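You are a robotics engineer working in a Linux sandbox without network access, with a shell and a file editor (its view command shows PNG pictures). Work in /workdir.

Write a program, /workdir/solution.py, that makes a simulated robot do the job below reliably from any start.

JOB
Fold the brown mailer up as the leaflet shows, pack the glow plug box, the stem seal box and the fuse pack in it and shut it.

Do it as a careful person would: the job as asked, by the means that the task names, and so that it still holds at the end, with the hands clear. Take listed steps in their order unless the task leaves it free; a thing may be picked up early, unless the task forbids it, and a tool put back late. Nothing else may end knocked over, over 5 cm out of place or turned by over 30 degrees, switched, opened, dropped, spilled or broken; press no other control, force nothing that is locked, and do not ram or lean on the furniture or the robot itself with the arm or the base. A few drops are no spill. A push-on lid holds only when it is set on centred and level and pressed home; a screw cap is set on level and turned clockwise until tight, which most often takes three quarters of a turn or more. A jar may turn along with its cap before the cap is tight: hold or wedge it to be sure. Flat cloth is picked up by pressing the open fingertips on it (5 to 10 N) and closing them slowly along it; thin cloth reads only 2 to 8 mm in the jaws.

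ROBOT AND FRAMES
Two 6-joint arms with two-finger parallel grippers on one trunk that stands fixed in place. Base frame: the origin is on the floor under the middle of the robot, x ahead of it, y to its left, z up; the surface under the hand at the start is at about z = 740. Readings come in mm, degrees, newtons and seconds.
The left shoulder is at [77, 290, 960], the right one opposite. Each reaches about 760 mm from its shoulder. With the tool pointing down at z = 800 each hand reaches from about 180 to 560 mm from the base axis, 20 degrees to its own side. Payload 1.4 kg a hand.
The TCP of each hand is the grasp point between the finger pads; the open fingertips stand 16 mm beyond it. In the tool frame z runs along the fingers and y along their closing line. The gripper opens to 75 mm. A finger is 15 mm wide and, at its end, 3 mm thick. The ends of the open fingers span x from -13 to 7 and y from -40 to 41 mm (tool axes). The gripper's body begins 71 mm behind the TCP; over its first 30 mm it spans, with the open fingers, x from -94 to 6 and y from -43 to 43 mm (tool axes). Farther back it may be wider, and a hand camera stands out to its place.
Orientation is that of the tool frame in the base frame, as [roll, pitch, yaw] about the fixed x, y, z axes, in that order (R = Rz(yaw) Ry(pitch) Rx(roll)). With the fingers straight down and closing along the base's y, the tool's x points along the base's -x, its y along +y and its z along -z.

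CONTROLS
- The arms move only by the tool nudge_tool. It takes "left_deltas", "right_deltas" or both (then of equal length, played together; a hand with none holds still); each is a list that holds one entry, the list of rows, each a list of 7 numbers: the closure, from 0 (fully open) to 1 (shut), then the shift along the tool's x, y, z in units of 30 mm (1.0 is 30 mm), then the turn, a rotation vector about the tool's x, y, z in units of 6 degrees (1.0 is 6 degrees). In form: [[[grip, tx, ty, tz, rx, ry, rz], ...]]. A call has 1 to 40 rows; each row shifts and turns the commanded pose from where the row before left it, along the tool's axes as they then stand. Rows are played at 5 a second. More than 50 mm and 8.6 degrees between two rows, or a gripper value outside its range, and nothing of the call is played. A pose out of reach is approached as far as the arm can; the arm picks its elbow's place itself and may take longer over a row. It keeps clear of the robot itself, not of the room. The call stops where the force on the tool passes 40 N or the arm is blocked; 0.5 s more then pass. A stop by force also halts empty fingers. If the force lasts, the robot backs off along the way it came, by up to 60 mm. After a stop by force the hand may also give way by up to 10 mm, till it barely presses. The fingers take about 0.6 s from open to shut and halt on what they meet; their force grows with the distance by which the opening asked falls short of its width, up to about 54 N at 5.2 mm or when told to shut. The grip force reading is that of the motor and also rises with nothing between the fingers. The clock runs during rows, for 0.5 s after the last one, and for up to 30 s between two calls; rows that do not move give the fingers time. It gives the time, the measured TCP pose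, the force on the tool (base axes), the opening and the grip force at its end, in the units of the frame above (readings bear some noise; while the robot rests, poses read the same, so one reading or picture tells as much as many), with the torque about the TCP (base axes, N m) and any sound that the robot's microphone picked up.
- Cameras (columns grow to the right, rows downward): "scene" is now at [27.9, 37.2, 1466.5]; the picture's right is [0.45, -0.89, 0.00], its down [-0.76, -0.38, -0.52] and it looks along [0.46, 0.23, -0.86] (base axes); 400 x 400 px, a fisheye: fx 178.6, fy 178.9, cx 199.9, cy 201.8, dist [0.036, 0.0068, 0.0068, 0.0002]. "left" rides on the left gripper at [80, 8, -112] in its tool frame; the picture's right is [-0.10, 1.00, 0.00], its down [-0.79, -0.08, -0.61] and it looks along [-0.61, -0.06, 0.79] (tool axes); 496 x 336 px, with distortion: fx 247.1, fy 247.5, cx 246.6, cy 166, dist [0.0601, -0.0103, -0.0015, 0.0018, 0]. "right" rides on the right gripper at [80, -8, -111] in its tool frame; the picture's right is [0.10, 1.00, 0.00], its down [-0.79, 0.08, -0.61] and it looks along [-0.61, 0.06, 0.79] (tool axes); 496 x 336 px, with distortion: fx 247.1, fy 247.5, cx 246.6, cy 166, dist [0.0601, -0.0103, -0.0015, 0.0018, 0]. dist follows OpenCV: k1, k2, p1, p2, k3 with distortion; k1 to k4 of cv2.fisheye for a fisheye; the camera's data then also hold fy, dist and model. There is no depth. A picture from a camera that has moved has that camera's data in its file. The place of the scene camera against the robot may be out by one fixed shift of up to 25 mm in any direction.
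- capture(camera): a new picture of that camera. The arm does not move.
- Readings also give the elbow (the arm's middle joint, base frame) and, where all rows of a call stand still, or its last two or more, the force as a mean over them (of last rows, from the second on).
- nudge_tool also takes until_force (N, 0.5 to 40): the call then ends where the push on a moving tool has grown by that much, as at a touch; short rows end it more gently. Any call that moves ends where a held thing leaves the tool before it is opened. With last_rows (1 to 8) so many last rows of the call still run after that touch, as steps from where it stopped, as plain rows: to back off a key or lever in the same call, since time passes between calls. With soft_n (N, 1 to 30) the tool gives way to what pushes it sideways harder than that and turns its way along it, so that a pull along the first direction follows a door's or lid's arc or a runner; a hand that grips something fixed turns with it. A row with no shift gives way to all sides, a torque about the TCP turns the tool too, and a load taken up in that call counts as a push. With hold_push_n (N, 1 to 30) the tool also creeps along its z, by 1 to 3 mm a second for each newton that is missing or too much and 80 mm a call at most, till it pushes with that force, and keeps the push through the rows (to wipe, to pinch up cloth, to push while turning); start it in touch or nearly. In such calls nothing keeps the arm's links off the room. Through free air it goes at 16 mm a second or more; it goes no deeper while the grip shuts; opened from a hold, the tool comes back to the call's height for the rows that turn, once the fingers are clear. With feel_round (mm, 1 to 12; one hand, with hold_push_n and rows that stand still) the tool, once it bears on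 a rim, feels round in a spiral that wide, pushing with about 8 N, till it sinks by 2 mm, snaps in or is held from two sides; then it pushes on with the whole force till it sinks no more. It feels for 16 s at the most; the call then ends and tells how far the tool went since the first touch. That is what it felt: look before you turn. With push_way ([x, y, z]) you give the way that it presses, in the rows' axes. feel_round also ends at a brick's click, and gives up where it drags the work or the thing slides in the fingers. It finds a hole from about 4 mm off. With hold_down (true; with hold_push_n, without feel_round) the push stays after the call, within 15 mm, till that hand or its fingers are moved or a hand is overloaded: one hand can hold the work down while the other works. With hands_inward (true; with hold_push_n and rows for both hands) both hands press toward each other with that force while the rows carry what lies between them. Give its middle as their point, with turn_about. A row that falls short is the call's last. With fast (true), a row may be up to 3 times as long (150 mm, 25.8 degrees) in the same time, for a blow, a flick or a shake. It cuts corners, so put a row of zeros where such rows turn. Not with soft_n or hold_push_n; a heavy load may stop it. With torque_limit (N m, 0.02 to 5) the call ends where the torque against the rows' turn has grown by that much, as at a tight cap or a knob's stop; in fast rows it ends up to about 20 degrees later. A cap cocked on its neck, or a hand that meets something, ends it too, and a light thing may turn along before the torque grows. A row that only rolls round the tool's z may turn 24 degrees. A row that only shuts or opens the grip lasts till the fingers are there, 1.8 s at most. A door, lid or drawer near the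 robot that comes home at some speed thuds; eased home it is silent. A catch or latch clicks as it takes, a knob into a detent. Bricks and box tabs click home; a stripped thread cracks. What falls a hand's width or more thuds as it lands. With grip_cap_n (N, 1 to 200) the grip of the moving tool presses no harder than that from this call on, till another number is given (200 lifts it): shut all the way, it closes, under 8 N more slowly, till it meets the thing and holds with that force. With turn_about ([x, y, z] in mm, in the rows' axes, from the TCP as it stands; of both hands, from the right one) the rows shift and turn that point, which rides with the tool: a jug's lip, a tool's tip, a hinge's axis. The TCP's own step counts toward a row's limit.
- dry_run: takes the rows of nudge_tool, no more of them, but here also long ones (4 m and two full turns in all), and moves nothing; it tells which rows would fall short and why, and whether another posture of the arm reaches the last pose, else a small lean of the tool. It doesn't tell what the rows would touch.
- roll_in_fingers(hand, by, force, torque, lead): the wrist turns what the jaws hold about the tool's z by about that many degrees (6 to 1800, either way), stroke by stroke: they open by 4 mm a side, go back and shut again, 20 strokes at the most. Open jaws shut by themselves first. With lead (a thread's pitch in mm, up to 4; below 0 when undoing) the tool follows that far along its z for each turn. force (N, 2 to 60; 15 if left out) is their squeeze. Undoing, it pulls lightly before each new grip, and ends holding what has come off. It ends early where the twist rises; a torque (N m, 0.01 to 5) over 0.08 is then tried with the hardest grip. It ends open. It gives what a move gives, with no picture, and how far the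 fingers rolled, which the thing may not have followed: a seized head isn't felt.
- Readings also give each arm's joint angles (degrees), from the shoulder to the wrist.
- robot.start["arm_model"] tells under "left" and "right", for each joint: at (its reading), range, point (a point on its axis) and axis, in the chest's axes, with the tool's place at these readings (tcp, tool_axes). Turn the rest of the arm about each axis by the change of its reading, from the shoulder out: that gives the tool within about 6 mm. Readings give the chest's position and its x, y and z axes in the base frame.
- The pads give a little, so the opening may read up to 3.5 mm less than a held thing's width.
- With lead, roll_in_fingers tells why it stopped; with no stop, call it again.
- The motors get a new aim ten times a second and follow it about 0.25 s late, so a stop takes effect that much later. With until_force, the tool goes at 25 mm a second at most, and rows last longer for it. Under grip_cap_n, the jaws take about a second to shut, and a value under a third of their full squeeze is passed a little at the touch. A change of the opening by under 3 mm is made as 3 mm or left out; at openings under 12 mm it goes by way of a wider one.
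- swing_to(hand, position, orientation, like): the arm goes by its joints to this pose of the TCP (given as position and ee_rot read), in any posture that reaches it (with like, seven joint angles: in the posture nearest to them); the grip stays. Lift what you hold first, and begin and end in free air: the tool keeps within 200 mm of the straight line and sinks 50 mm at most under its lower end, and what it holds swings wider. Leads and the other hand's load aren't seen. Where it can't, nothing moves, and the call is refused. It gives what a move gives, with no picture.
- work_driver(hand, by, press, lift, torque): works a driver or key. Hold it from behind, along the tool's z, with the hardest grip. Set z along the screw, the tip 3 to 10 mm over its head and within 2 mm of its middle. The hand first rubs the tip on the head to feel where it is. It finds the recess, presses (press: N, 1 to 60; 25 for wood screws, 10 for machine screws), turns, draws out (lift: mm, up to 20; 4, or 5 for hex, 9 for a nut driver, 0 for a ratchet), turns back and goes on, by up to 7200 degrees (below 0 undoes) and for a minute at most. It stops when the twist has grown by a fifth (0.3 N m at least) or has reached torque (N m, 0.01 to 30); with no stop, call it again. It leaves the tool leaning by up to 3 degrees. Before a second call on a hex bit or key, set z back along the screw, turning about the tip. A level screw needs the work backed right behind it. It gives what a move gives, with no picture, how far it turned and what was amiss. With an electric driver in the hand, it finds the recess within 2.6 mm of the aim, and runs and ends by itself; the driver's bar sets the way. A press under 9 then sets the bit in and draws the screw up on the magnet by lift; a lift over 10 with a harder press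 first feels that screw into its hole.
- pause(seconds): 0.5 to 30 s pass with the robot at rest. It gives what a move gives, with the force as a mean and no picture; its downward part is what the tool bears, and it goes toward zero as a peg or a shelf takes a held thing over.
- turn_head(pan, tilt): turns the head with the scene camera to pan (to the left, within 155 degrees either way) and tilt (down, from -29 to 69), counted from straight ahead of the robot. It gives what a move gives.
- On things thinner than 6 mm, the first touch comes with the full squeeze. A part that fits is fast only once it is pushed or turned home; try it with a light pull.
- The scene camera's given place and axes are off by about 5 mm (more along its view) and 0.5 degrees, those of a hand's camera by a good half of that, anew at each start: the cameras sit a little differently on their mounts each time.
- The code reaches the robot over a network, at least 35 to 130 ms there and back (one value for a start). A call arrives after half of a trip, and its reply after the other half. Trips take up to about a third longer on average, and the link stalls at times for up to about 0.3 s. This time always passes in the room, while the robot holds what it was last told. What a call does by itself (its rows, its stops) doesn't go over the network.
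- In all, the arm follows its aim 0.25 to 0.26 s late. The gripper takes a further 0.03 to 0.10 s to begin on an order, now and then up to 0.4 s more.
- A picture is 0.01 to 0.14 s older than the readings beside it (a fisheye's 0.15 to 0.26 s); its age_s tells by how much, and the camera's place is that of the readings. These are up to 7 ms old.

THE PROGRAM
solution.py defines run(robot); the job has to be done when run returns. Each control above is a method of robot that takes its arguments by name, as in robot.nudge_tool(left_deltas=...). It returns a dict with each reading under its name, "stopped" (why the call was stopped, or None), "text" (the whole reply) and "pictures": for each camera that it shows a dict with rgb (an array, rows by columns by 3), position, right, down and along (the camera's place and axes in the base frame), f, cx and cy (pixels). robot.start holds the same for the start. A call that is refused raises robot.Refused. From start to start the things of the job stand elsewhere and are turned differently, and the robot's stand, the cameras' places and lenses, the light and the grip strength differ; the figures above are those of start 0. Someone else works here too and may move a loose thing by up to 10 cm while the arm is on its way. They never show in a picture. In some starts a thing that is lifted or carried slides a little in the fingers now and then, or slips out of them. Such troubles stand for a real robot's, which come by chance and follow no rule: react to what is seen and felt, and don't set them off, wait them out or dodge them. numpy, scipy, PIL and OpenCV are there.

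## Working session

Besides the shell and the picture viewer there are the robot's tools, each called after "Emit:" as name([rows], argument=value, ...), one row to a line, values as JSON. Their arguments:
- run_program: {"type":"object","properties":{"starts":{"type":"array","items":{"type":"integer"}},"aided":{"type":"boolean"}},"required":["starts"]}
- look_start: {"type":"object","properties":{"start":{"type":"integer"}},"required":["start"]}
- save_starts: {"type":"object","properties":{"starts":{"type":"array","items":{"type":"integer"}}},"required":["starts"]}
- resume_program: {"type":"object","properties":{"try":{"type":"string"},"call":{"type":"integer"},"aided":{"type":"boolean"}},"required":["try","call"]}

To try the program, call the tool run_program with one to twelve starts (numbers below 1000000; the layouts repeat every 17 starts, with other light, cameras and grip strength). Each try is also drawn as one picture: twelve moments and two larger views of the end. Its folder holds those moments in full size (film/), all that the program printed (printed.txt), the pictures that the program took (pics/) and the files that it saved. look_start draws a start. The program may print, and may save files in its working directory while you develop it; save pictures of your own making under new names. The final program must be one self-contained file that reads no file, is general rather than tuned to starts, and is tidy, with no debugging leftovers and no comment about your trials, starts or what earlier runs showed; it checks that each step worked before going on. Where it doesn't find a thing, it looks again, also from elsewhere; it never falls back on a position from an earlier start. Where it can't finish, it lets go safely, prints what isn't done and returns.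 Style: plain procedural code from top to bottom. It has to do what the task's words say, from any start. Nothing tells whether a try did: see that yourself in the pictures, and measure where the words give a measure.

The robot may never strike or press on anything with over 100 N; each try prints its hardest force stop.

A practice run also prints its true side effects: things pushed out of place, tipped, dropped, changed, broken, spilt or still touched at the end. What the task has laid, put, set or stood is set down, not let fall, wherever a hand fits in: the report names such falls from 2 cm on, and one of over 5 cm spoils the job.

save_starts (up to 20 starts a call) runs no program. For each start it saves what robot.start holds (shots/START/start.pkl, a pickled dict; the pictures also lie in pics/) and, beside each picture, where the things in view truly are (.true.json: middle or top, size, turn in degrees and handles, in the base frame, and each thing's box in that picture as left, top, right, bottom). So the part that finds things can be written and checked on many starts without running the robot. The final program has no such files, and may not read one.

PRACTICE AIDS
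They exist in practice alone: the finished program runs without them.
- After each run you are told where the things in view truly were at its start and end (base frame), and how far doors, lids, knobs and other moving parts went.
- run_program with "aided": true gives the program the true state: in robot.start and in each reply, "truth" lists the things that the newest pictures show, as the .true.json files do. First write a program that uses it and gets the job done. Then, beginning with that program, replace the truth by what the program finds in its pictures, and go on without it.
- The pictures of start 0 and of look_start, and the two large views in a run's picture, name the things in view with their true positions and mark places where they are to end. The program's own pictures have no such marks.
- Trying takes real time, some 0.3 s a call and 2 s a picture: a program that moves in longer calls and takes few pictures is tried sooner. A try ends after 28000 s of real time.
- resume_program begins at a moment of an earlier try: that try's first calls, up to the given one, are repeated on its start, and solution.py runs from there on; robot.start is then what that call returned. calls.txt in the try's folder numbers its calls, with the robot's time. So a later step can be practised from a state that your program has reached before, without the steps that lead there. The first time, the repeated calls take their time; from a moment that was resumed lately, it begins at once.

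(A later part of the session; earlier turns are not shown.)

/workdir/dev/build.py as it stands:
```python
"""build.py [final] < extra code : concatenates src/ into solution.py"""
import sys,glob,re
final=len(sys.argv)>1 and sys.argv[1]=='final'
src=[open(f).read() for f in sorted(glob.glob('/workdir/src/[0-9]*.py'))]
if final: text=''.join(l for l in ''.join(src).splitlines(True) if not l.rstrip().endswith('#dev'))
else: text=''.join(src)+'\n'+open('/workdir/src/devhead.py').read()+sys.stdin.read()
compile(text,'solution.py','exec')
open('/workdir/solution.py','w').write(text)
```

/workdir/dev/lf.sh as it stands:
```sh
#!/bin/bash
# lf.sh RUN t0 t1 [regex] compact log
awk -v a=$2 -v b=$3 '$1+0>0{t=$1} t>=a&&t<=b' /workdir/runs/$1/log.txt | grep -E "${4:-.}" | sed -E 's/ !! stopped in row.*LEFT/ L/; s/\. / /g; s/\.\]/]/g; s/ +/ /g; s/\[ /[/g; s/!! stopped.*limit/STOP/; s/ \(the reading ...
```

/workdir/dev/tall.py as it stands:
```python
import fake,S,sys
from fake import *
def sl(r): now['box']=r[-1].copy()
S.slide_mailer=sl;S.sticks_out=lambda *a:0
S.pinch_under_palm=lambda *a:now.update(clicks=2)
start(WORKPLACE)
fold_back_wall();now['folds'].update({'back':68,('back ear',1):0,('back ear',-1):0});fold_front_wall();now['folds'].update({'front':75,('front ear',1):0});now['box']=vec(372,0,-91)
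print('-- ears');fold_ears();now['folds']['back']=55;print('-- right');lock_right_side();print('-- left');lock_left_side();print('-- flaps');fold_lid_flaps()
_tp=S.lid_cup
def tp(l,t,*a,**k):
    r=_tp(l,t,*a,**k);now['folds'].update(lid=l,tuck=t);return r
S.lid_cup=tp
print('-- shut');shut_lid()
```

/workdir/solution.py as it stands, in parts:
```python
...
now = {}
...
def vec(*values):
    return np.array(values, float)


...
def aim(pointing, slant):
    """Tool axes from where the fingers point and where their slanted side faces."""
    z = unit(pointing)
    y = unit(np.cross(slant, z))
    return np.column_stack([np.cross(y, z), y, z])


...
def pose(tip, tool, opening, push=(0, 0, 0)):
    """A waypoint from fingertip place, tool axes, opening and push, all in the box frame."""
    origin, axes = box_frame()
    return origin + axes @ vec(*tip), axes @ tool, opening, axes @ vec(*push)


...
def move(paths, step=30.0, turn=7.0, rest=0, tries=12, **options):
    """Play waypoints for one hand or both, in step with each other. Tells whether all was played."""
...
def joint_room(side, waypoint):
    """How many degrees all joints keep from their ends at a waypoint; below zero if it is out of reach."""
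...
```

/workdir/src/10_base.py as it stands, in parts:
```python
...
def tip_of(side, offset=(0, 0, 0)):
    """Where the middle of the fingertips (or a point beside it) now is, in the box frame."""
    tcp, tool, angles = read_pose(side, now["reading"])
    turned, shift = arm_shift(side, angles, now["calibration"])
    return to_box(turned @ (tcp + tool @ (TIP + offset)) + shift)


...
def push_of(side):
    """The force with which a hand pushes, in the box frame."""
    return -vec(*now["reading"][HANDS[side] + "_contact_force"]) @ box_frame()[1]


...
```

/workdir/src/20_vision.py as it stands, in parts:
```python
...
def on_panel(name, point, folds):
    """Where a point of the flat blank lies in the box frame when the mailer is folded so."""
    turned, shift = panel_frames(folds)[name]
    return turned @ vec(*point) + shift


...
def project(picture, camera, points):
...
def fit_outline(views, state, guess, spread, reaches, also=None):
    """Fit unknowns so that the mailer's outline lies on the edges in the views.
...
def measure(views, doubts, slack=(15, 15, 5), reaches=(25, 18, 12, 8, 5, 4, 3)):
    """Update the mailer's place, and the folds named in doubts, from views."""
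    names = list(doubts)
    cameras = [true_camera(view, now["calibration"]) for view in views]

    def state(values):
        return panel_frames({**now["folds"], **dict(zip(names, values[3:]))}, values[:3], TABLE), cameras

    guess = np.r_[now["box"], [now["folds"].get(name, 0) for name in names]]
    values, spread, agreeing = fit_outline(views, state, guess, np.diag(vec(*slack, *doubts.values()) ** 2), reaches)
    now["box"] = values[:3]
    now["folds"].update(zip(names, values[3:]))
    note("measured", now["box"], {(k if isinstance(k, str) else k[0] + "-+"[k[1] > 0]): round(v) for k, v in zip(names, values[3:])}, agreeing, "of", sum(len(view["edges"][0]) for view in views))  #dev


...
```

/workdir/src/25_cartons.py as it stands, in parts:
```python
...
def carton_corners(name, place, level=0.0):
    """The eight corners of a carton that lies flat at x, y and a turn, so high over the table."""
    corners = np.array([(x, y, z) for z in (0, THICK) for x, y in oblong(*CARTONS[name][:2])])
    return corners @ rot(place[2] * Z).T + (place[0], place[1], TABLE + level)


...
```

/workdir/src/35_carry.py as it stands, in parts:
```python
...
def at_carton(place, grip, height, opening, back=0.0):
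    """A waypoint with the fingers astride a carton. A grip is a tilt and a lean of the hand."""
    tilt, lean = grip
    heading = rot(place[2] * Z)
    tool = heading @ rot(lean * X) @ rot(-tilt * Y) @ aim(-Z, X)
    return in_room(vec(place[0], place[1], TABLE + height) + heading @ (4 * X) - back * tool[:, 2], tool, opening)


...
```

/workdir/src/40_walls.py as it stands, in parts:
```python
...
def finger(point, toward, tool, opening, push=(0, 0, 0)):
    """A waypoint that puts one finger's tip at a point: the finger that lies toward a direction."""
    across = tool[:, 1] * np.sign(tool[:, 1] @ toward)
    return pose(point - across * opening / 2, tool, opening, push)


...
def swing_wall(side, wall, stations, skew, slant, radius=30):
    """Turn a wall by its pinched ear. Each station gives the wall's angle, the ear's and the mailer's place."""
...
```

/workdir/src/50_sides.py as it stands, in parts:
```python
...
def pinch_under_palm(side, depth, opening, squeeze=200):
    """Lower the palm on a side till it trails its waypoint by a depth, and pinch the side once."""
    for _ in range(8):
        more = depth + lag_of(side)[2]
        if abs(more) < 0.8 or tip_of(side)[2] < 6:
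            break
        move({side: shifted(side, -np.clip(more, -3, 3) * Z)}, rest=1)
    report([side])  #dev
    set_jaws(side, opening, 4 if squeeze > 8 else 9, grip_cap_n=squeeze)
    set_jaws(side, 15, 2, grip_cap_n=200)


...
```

```bash
cd /workdir && dev/lf.sh 072_start1762 1175 1350 | cut -c1-150; grep -h "^measured" runs/072_start1762/log.txt | tail -4
```

```text
1190 pinch_edge r[75 55 157] e[-2 -3 3] F[-1 -1 -2] o66 
1192 pinch_edge r[75 56 156] e[-2 -3 2] F[-1 -2 -4] o2 B=90 lid=2
1193 hold_lid r[75 48 156] e[-2 -4 3] F[-1 -2 -1] o2 B=91 lid=6
1202 fold_wing l[-129 110 158] e[-1 -4 -3] F[2 -5 1] o70 
1208 fold_wing l[-69 51 155] e[-1 -1 2] F[1 6 -0] o70 box(418,11,-95) Lw=126 lid=5 Rw=1
1209 fold_wing l[-63 49 154] e[-0 -2 1] F[1 1 -1] o20 box(423,12,-96) Lw=150 Rw=-1
1214 fold_wing l[-63 50 154] e[-0 -1 1] F[0 6 -1] o6 box(421,11,-95) Lw=172 Rw=0
1216 leave_edge l[-64 50 154] e[-1 -1 0] F[0 -1 -1] o60 Lw=134
1218 leave_edge l[-201 55 167] e[1 5 3] F[-2 4 -0] o60 box(422,11,-95) Lw=99
1220 pinch_edge l[-202 47 228] e[-1 7 -16] F[4 -5 1] o66 !! left hand out of reach, approached as far as the arm can: row 5 (row 5: joint 4 at its end
1223 pinch_edge l[-49 37 233] e[1 -5 0] F[1 1 1] o66 
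1225 pinch_edge l[-50 40 233] e[0 -1 1] F[-1 2 0] o2 box(421,11,-94) lid=6
1226 hold_lid l[-50 40 233] e[0 -1 1] F[-2 1 1] o2 box(421,11,-95)
1228 leave_edge r[76 48 155] e[-1 -3 1] F[-1 -2 -0] o50 
1230 leave_edge r[201 52 163] e[-1 2 -1] F[1 3 -0] o50 lid=5
1234 fold_wing r[127 108 163] e[-2 -6 2] F[-1 0 -2] o70 
1240 fold_wing r[67 49 156] e[-2 -3 3] F[-2 4 -1] o70 box(411,13,-95) lid=3 Rw=133 tuck=2
1242 fold_wing r[63 47 154] e[-0 -4 1] F[-1 5 -2] o20 box(414,12,-94) Rw=162 tuck=3
1243 fold_wing r[62 46 154] e[-1 -5 1] F[-1 4 -2] o6 box(417,13,-95) lid=5 Rw=172 tuck=2
1245 leave_edge r[62 46 155] e[-1 -5 1] F[1 -0 -0] o60 Rw=136
1248 leave_edge r[201 53 162] e[-1 3 -2] F[2 3 -1] o60 box(417,12,-95) Rw=94
1258 crease_tuc l[-49 13 194] e[1 -4 -1] F[2 4 -4] o2 box(417,12,-96) B=90 lid=2 tuck=84
1266 crease_tuc l[-50 21 217] e[-0 -0 -1] F[0 -1 -0] o2 box(415,12,-95) lid=1 tuck=52
1268 leave_edge l[-50 20 213] e[-0 -2 -5] F[-1 -2 0] o30 box(415,12,-94) lid=2 tuck=48
1271 leave_edge l[-202 12 224] e[-0 -1 -1] F[0 -1 -0] o30 
=== MARK flaps t 1276.9 (415,12,-94) Rfe=90 Ri=90 Ro=90 Rt=90 B=90 F=90 Lbe=90 Lfe=90 Li=88 Lo=90 Lt=92 Lw=99 Rbe=90 Rw=94 tuck=48 own [421 11 -95]
1285 tuck_in r[16 49 248] e[1 -4 2] F[-1 -0 -1] o59 
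1286 tuck_in r[7 56 232] e[0 -4 0] F[-5 4 2] o59 
1292 tuck_in r[9 -39 152] e[3 -3 -2] F[2 -3 -2] o56 B=91 lid=44 tuck=65
1300 tuck_in l[-3 65 39] e[-3 -6 -3] F[-0 -7 2] o0 box(414,12,-94)
1301 tuck_in r[8 -39 152] e[2 -3 -0] F[-1 -0 -2] o56 l[-2 65 39] e[-2 -3 -3] F[0 -5 1] o0 
1303 tuck_in r[10 -38 146] e[3 -4 0] F[-1 2 -4] o53 l[-2 65 40] e[-2 -3 -2] F[1 -2 1] o0 lid=45 tuck=71
1304 tuck_in r[9 -39 141] e[3 -6 -0] F[-1 1 -4] o50 l[-2 65 41] e[-2 -3 -1] F[-1 -8 -1] o0 box(415,12,-94) lid=46 tuck=76
1305 tuck_in r[10 -39 134] e[4 -8 -4] F[1 1 -2] o50 l[-2 64 42] e[-2 -4 -0] F[0 0 -1] o0 lid=49 tuck=82
1306 tuck_in r[10 -37 130] e[4 -7 -6] F[2 1 -2] o46 l[-2 64 41] e[-2 -4 -1] F[-1 -8 -1] o0 tuck=93
1307 tuck_in r[11 -33 128] e[4 -5 -6] F[1 0 -2] o42 l[-2 64 41] e[-2 -4 -1] F[2 3 0] o0 lid=50 tuck=106
1308 tuck_in r[9 -30 128] e[3 -5 -5] F[-0 3 -2] o40 l[-2 64 42] e[-2 -4 -0] F[1 -9 -0] o0 lid=48 tuck=114
1310 tuck_in r[9 -34 121] e[2 -5 -4] F[-1 3 -4] o40 l[-1 64 44] e[-1 -4 2] F[2 5 -1] o0 box(416,12,-94) lid=52
1311 tuck_in r[9 -38 113] e[3 -3 -4] F[-2 3 -4] o40 l[-1 63 44] e[-1 -5 2] F[2 4 -0] o0 lid=57
1313 tuck_in r[9 -41 106] e[3 -3 -3] F[-1 1 -4] o40 l[-1 65 42] e[-1 -3 -0] F[-1 -8 -2] o0 lid=61 tuck=113
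1314 tuck_in r[9 -44 98] e[3 -2 -4] F[-2 3 -3] o37 l[-1 64 42] e[-1 -4 0] F[2 4 0] o0 lid=67 tuck=110
1316 tuck_in r[8 -48 90] e[2 -3 -5] F[-0 -0 -4] o37 l[-1 65 43] e[-1 -3 1] F[-0 -3 -1] o0 lid=72 tuck=106
1318 tuck_in r[1 -51 92] e[-4 8 4] F[-2 0 -2] o42 l[1 82 44] e[1 -1 2] F[1 8 -0] o0 box(416,12,-93) lid=75 tuck=102
1321 tuck_in l[-168 67 65] e[2 -1 -2] F[0 -8 2] o0 box(415,12,-93) tuck=101
1328 press_lid r[4 -58 76] e[-1 2 2] F[-0 -1 -3] o42 lid=86 tuck=94
1335 press_lid r[4 -57 66] e[-1 3 5] F[-4 1 -11] o42 F=89 lid=92 tuck=88
1337 leave_lid r[4 -59 90] e[-1 1 -2] F[-1 0 3] o50 box(418,13,-93)
1340 leave_lid r[133 -88 171] e[-2 2 -0] F[1 -2 -1] o50 
open [np.float64(0.0), np.float64(0.0)]
=== MARK shut t 1348.2 (418,13,-93) Rfe=90 Ri=90 Ro=90 Rt=90 B=91 F=89 Lbe=90 Lfe=90 Li=88 Lo=90 Lt=92 Lw=99 lid=92 Rbe=90 Rw=94 tuck=88 own [421 11 -
measured [419.9  12.2 -94.5] {} 36 of 43
measured [419.8  11.2 -94.8] {} 35 of 48
measured [419.8  11.2 -94.9] {} 36 of 49
measured [420.5  11.4 -94.9] {'lid': 0} 238 of 404
```

```bash
cd /workdir && grep -nE "^ *[0-9]+.* 12(0[89]|1[0-6])" runs/072_start1762/calls.txt | cut -c1-220 | head; for d in runs/07[12]_*; do grep -E "fold_wing .*o(5|6|7) " -B1 $d/log.txt | awk '/fold_wing/{printf "%s ",$1} END{print ""}'; done
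```

```text
655:655 1209.2 s nudge_tool
656:656 1214.0 s nudge_tool
657:657 1215.9 s nudge_tool

1147 1148 1176 1177 

1235 1237 1265 1266 
1234 1236 1264 1266 


1308 1309 1338 1339 
1053 1054 1082 1084 
1236 1237 1265 1266 
1217 1219 1246 1248 
1263 1264 1292 1293 
1239 1241 1268 1270 
1209 1214 1242 1243 
1268 1269 1298 1300 
```

```bash
cd /workdir && python3 - <<'E'
p='src/50_sides.py'; s=open(p).read()
old='''        if abs(more) < 0.8 or tip_of(side)[2] < 6:
            break
'''
new='''        if abs(more) < 0.8 or more > 0 and (tip_of(side)[2] < 6 or push_of(side)[2] < -22):
            break
'''
assert old in s
s=s.replace(old,new)
s=s.replace('"""Lower the palm on a side till it trails its waypoint by a depth, and pinch the side once."""','"""Lower the palm on a side till it trails its waypoint by a depth or presses hard, and pinch the side once."""')
open(p,'w').write(s)
E
cat src/25_cartons.py; grep -n '#dev' src/*.py | cut -c1-150; python3 -c "import pyflakes" ; python3 -c "import pycodestyle"
```

```text
# ---------------------------------------------------------------- finding the cartons

THICK = 17.0
# Length, width, and the colour's direction and least full strength in the plane of warmth and purpleness.
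CARTONS = {"stem seal box": (85, 54, -104, 0.12), "fuse pack": (76, 46, -35, 0.15), "glow plug box": (115, 42, 45, 0.19)}


def oblong(length, width):
    return mirrored([(length / 2, -width / 2), (length / 2, width / 2)])


def carton_cells(name, place):
    return footprint([oblong(*CARTONS[name][:2])], place)


def carton_corners(name, place, level=0.0):
    """The eight corners of a carton that lies flat at x, y and a turn, so high over the table."""
    corners = np.array([(x, y, z) for z in (0, THICK) for x, y in oblong(*CARTONS[name][:2])])
    return corners @ rot(place[2] * Z).T + (place[0], place[1], TABLE + level)


def carton_colour(picture, name):
    """How much each pixel has a carton's colour, from 0 to 1; which pixels are grey; their brightness."""
    warm, purple, light = colours(picture)
    grey = (np.hypot(warm, purple) < 0.12) & (light > 120)
    warm, purple = warm - np.median(warm[grey]), purple - np.median(purple[grey])
    direction, strength = CARTONS[name][2:]
    along = warm * cos(direction) + purple * sin(direction)
    return np.clip(1.8 * along / strength - 0.8, 0, 1) * (along > 0.9 * np.hypot(warm, purple)) * (light > 40), grey, light


def fit_carton(view, name, guess, turns, level=0.0):
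    """The place near a guess where a carton's outline covers most of its colour and least of the table.

    Returns the place, the share of the outline that this explains, and the share of the colour that it covers.
    """
    picture, camera = view["picture"], true_camera(view, now["calibration"])
    own, grey, light = carton_colour(picture, name)
    corners = project(picture, camera, carton_corners(name, guess, level))
    size = np.ptp(corners, axis=0).max()
    left, top = np.int32(np.maximum(corners.mean(0) - size, 0))
    right, bottom = np.int32(np.maximum(corners.mean(0) + size, 0))
    window = np.s_[top:bottom + 1, left:right + 1]
    if own[window].sum() < 10 or not grey[window].any():
        return guess, 0.0, 0.0
    shade = light[window] / np.median(light[window][grey[window]])
    evidence = own[window] - (1 - own[window]) * np.interp(shade, (0.3, 0.5, 1.15, 1.4), (0, 1, 1, 0))
    zoom = 160 / size
    evidence, own = (cv2.resize(np.float32(image), None, fx=zoom, fy=zoom) for image in (evidence, own[window]))

    def covered(place):
        pixels = (project(picture, camera, carton_corners(name, place, level)) - (left, top) + 0.5) * zoom - 0.5
        outline = cv2.convexHull(np.int32(np.clip(pixels, -999, 999) * 16))
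        return cv2.fillConvexPoly(np.zeros(own.shape, np.uint8), outline, 1, shift=4)

    def gain(place):
        return cv2.sumElems(evidence * covered(place))[0]

    best = max((guess + vec(0, 0, turn) for turn in turns), key=gain)
    best = climb(gain, best, (12, 8, 8, 4, 4, 2, 2, 1, 1, 0.5))
    inside = covered(best)
    return best, gain(best) / max(1, inside.sum()), np.sum(own * inside) / own.sum()


def find_carton(view, name, level=0.0):
    """A carton's place from the patches of its colour within reach on the table; None if none fits."""
    own = on_table(view, carton_colour(view["picture"], name)[0], level + 12)
    patches = cv2.morphologyEx(np.uint8(own > 0.5), cv2.MORPH_CLOSE, np.ones((5, 5)))
    count, labels = cv2.connectedComponents(patches)
    best = (0.3, None)
    for label in range(1, count):
        spots = GROUND[labels == label]
        x, y, _ = spots.mean(0)
        if 0.35 < len(spots) * CELL ** 2 / np.prod(CARTONS[name][:2]) < 2.5 and 160 < x < 800 and abs(y) < 640:
            place, explained, covered = fit_carton(view, name, vec(x, y, 0), range(0, 180, 12), level)
            note("  cand", name, place, round(explained, 2), round(covered, 2)) if DEV.get("cand") else 0  #dev
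            if explained * covered > best[0]:
                best = explained * covered, place
    return best[1]


def lies_at(view, name, place, level):
    """Whether a view shows a carton's colour where its top would be at a place."""
    own = carton_colour(view["picture"], name)[0]
    top = project(view["picture"], true_camera(view, now["calibration"]), carton_corners(name, place, level)[4:])
    face = cv2.fillPoly(np.zeros(own.shape, np.uint8), [np.int32(top)], 1)
    return np.sum(own * face) > 0.2 * face.sum() + 20
src/10_base.py:254:        report(paths, True)  #dev
src/10_base.py:270:    report(paths)  #dev
src/20_vision.py:129:    keep_view(view, reply)  #dev
src/20_vision.py:269:    note("calibrated", agreeing, sum(len(v["edges"][0]) for v in views), len(tips), fingertip_misses(values), values[36:])  #dev
src/20_vision.py:358:    note("measured", now["box"], {(k if isinstance(k, str) else k[0] + "-+"[k[1] > 0]): round(v) for k, v in zip(names, values[3:
src/20_vision.py:371:        note("moved", now["box"], found)  #dev
src/25_cartons.py:78:            note("  cand", name, place, round(explained, 2), round(covered, 2)) if DEV.get("cand") else 0  #dev
src/30_steps.py:82:        note("RETRY survey")  #dev
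src/35_carry.py:50:    note("carton", name, place, round(explained, 2), round(covered, 2), (truth(name) or {}).get("centre"), (truth(name) or {}).get(
src/35_carry.py:60:            note("held", opening_of(side), level)  #dev
src/35_carry.py:78:        note("set", tip_of(side), opening_of(side), truth(name))  #dev
src/37_room.py:76:                note("park", name, place, spot, grip, round(rooms[grip]))  #dev
src/37_room.py:93:        DEV["plan"] = cartons, bare, route, busy  #dev
src/40_walls.py:39:    note("edge", edge, tip_of(side, outer_finger))  #dev
src/40_walls.py:104:        note("RETRY peel")  #dev
src/40_walls.py:127:        note("RETRY handover")  #dev
src/50_sides.py:54:        note("RETRY hold")  #dev
src/50_sides.py:86:        note("RETRY ear")  #dev
src/50_sides.py:129:        note("flat", flat)  #dev
src/50_sides.py:132:        note("RETRY scoop")  #dev
src/50_sides.py:190:    note("RETRY roll")  #dev
src/50_sides.py:217:    report([side])  #dev
src/50_sides.py:271:            mark("rolled")  #dev
src/50_sides.py:294:        note("RETRY place", now["box"])  #dev
src/60_pack.py:43:        else: note("RETRY pack")  #dev
src/70_lid.py:38:        note("RETRY lid")  #dev
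src/70_lid.py:66:        note("RETRY wing")  #dev
src/70_lid.py:159:    note("open", [round(sticks_out(view, {"lid": lid, "tuck": 56}), 2) for lid in (25, 54)])  #dev
src/70_lid.py:173:        note("RETRY shut")  #devTraceback (most recent call last):
  File "<string>", line 1, in <module>
    import pyflakes
ModuleNotFoundError: No module named 'pyflakes'
Traceback (most recent call last):
  File "<string>", line 1, in <module>
    import pycodestyle
ModuleNotFoundError: No module named 'pycodestyle'
```

```bash
cd /workdir && cat > dev/lint.py <<'E'
import ast,re,builtins
src=open('/workdir/solution.py').read();T=ast.parse(src)
loads={n.id for n in ast.walk(T) if isinstance(n,ast.Name) and isinstance(n.ctx,ast.Load)}
tops=set()
for n in T.body:
    if isinstance(n,(ast.FunctionDef,ast.ClassDef)): tops.add(n.name)
    elif isinstance(n,(ast.Import,ast.ImportFrom)): tops|={a.asname or a.name for a in n.names}
    else: tops|={m.id for m in ast.walk(n) if isinstance(m,ast.Name) and isinstance(m.ctx,ast.Store)}
print('unused top',tops-loads-{'run'})
for f in T.body:
    if isinstance(f,ast.FunctionDef):
        st={m.id for m in ast.walk(f) if isinstance(m,ast.Name) and isinstance(m.ctx,ast.Store)}|{a.arg for a in ast.walk(f) if isinstance(a,ast.arg)}|{m.name for m in ast.walk(f) if isinstance(m,(ast.FunctionDef,ast.ExceptHandler)) and m is not f and m.name}
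        ld={m.id for m in ast.walk(f) if isinstance(m,ast.Name) and isinstance(m.ctx,ast.Load)}
        if st-ld-{'_'}: print(f.name,'unused',st-ld-{'_'})
        if ld-st-tops-set(dir(builtins)): print(f.name,'UNDEFINED',ld-st-tops-set(dir(builtins)))
        if st&tops: print(f.name,'shadows',st&tops)
        # default args never overridden
        names=[a.arg for a in f.args.args];nd=len(f.args.defaults)
        calls=[c for c in ast.walk(T) if isinstance(c,ast.Call) and isinstance(c.func,ast.Name) and c.func.id==f.name]
        for i in range(len(names)-nd,len(names)):
            if calls and not any(len(c.args)>i or any(isinstance(a,ast.Starred) for a in c.args) or any(k.arg==names[i] for k in c.keywords) for c in calls): print(f.name,'default never changed',names[i])
print('lines',len(src.splitlines()),'long',[i+1 for i,l in enumerate(src.splitlines()) if len(l)>120])
E
python3 dev/build.py final && python3 dev/lint.py
```

```text
unused top {'_'}
arm_angles shadows {'_'}
home_slopes shadows {'_'}
arm_shift shadows {'_'}
command_for shadows {'_'}
shifted shadows {'_'}
blank_panels shadows {'outline'}
rim_points shadows {'outline', '_'}
panel_frames shadows {'_'}
given_camera shadows {'_'}
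fingertip_pixels shadows {'_'}
footprint shadows {'outline'}
measure unused {'agreeing', 'spread'}
fit_carton shadows {'outline'}
find_carton shadows {'_'}
find_carton default never changed level
survey shadows {'_'}
turning_way shadows {'_'}
plan_route shadows {'_'}
free_spots shadows {'_'}
make_room shadows {'_'}
slide_mailer shadows {'_'}
backed_off shadows {'_'}
hand_over_back_wall shadows {'_'}
fold_ear shadows {'_'}
start_side shadows {'_'}
clamp_ears shadows {'_'}
pinch_under_palm shadows {'_'}
lock_right_side shadows {'_'}
lock_left_side shadows {'_'}
put_in shadows {'_'}
pack_cartons shadows {'_'}
hold_lid shadows {'_'}
fold_wing shadows {'_'}
shut_lid shadows {'_'}
lines 1813 long [497, 697, 721, 889, 1068, 1172, 1244, 1326, 1734]
```

```bash
cd /workdir && for n in 497 697 721 889 1068 1172 1244 1326 1734; do sed -n ${n}p solution.py; done
```

```text
    along *= (np.sign(np.sum((over - under) * (camera[0] - under), 1)) / (np.linalg.norm(along, axis=1) + 1e-9))[:, None]
CARTONS = {"stem seal box": (85, 54, -104, 0.12), "fuse pack": (76, 46, -35, 0.15), "glow plug box": (115, 42, 45, 0.19)}
    return np.clip(1.8 * along / strength - 0.8, 0, 1) * (along > 0.9 * np.hypot(warm, purple)) * (light > 40), grey, light
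    return min(joint_room(side, at_carton(place, grip, height, 0, back)) for height, back in [(5, 0), (15, 70), (110, 40)])
        pointing = (np.interp(tip[0], (400, 520), (0.1, 0.45)), np.interp(side * tip[1], (-50, 100), (0.15, 0.4)) * side, -1)
    move({side: [finger(tip + 6 * under, out, steep, 30), finger(tip + 3 * under, out, steep, 12), pose(tip, tool, 12)]},
    swing_wall(-1, "back", [(now["folds"]["back"], 0, *first), (105, 0, *(first + last) / 2), (136, 0, *last)], 52, -1, 24)
    tip = on_panel((wall + " ear", side), (side * 145, way * 91.5, -4.5), {wall: wall_angle, (wall + " ear", side): angle})
    stations = [*np.linspace((46, 66, 0.5, 0), (47, 117, 3, 0), 7), *np.linspace((52, 117, 2.5, 2), (72, 107, 1.5, 3), 5)]
```

```bash
cd /workdir && python3 - <<'E'
def sub(p,*pairs):
    p='src/'+p; s=open(p).read()
    for a,b in pairs:
        assert a in s,(p,a)
        s=s.replace(a,b)
    open(p,'w').write(s)
sub('20_vision.py',
("    along *= (np.sign(np.sum((over - under) * (camera[0] - under), 1)) / (np.linalg.norm(along, axis=1) + 1e-9))[:, None]\n",
 "    facing = np.sign(np.sum((over - under) * (camera[0] - under), 1))\n    along *= (facing / (np.linalg.norm(along, axis=1) + 1e-9))[:, None]\n"),
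("    values, spread, agreeing = fit_outline(views, state, guess, np.diag(vec(*slack, *doubts.values()) ** 2), reaches)\n",
 "    values = fit_outline(views, state, guess, np.diag(vec(*slack, *doubts.values()) ** 2), reaches)[0]\n"),
(', agreeing, "of", sum(len(view["edges"][0]) for view in views))  #dev',')  #dev'))
sub('25_cartons.py',
('CARTONS = {"stem seal box": (85, 54, -104, 0.12), "fuse pack": (76, 46, -35, 0.15), "glow plug box": (115, 42, 45, 0.19)}',
 'CARTONS = {"stem seal box": (85, 54, -104, 0.12), "fuse pack": (76, 46, -35, 0.15),\n           "glow plug box": (115, 42, 45, 0.19)}'),
("    return np.clip(1.8 * along / strength - 0.8, 0, 1) * (along > 0.9 * np.hypot(warm, purple)) * (light > 40), grey, light\n",
 "    same_hue = (along > 0.9 * np.hypot(warm, purple)) & (light > 40)\n    return np.clip(1.8 * along / strength - 0.8, 0, 1) * same_hue, grey, light\n"),
("def find_carton(view, name, level=0.0):","def find_carton(view, name):"),
("name)[0], level + 12)","name)[0], 12)"),
("range(0, 180, 12), level)","range(0, 180, 12))"),
("def fit_carton(view, name, guess, turns, level=0.0):","def fit_carton(view, name, guess, turns):"),
("carton_corners(name, guess, level))","carton_corners(name, guess))"),
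("(project(picture, camera, carton_corners(name, place, level)) - (left, top)","(project(picture, camera, carton_corners(name, place)) - (left, top)"))
sub('35_carry.py',
("    return min(joint_room(side, at_carton(place, grip, height, 0, back)) for height, back in [(5, 0), (15, 70), (110, 40)])",
 "    return min(joint_room(side, at_carton(place, grip, height, 0, back))\n               for height, back in [(5, 0), (15, 70), (110, 40)])"))
sub('37_room.py',
("        pointing = (np.interp(tip[0], (400, 520), (0.1, 0.45)), np.interp(side * tip[1], (-50, 100), (0.15, 0.4)) * side, -1)\n        return tip, aim(pointing, X), 0, vec(*push)",
 "        ahead, inward = np.interp(tip[0], (400, 520), (0.1, 0.45)), np.interp(side * tip[1], (-50, 100), (0.15, 0.4))\n        return tip, aim((ahead, side * inward, -1), X), 0, vec(*push)"))
sub('40_walls.py',
("    move({side: [finger(tip + 6 * under, out, steep, 30), finger(tip + 3 * under, out, steep, 12), pose(tip, tool, 12)]},\n         step=5, turn=5)",
 "    move({side: [finger(tip + 6 * under, out, steep, 30), finger(tip + 3 * under, out, steep, 12),\n                 pose(tip, tool, 12)]}, step=5, turn=5)"),
('''    swing_wall(-1, "back", [(now["folds"]["back"], 0, *first), (105, 0, *(first + last) / 2), (136, 0, *last)], 52, -1, 24)''',
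 '''    swing_wall(-1, "back", [(now["folds"]["back"], 0, *first), (105, 0, *(first + last) / 2), (136, 0, *last)],\n               52, -1, 24)'''))
sub('50_sides.py',
('''    tip = on_panel((wall + " ear", side), (side * 145, way * 91.5, -4.5), {wall: wall_angle, (wall + " ear", side): angle})''',
 '''    ear = wall + " ear", side\n    tip = on_panel(ear, (side * 145, way * 91.5, -4.5), {wall: wall_angle, ear: angle})'''))
sub('70_lid.py',
("    stations = [*np.linspace((46, 66, 0.5, 0), (47, 117, 3, 0), 7), *np.linspace((52, 117, 2.5, 2), (72, 107, 1.5, 3), 5)]",
 "    stations = [*np.linspace((46, 66, 0.5, 0), (47, 117, 3, 0), 7),\n                *np.linspace((52, 117, 2.5, 2), (72, 107, 1.5, 3), 5)]"))
E
python3 dev/build.py final && python3 dev/lint.py | grep -v shadows; grep -n "fit_carton\|find_carton" solution.py; cd dev && python3 tall.py | grep -E 'Error|Trace' ; cp ../solution.py ../bak/final_073.py
```

```text
unused top {'_'}
lines 1820 long []
727:def fit_carton(view, name, guess, turns):
760:def find_carton(view, name):
770:            place, explained, covered = fit_carton(view, name, vec(x, y, 0), range(0, 180, 12))
876:    return search(lambda view: find_carton(view, name), name)
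914:    place, explained, covered = fit_carton(take_view(side), name, place, (-10, 0, 10))
```

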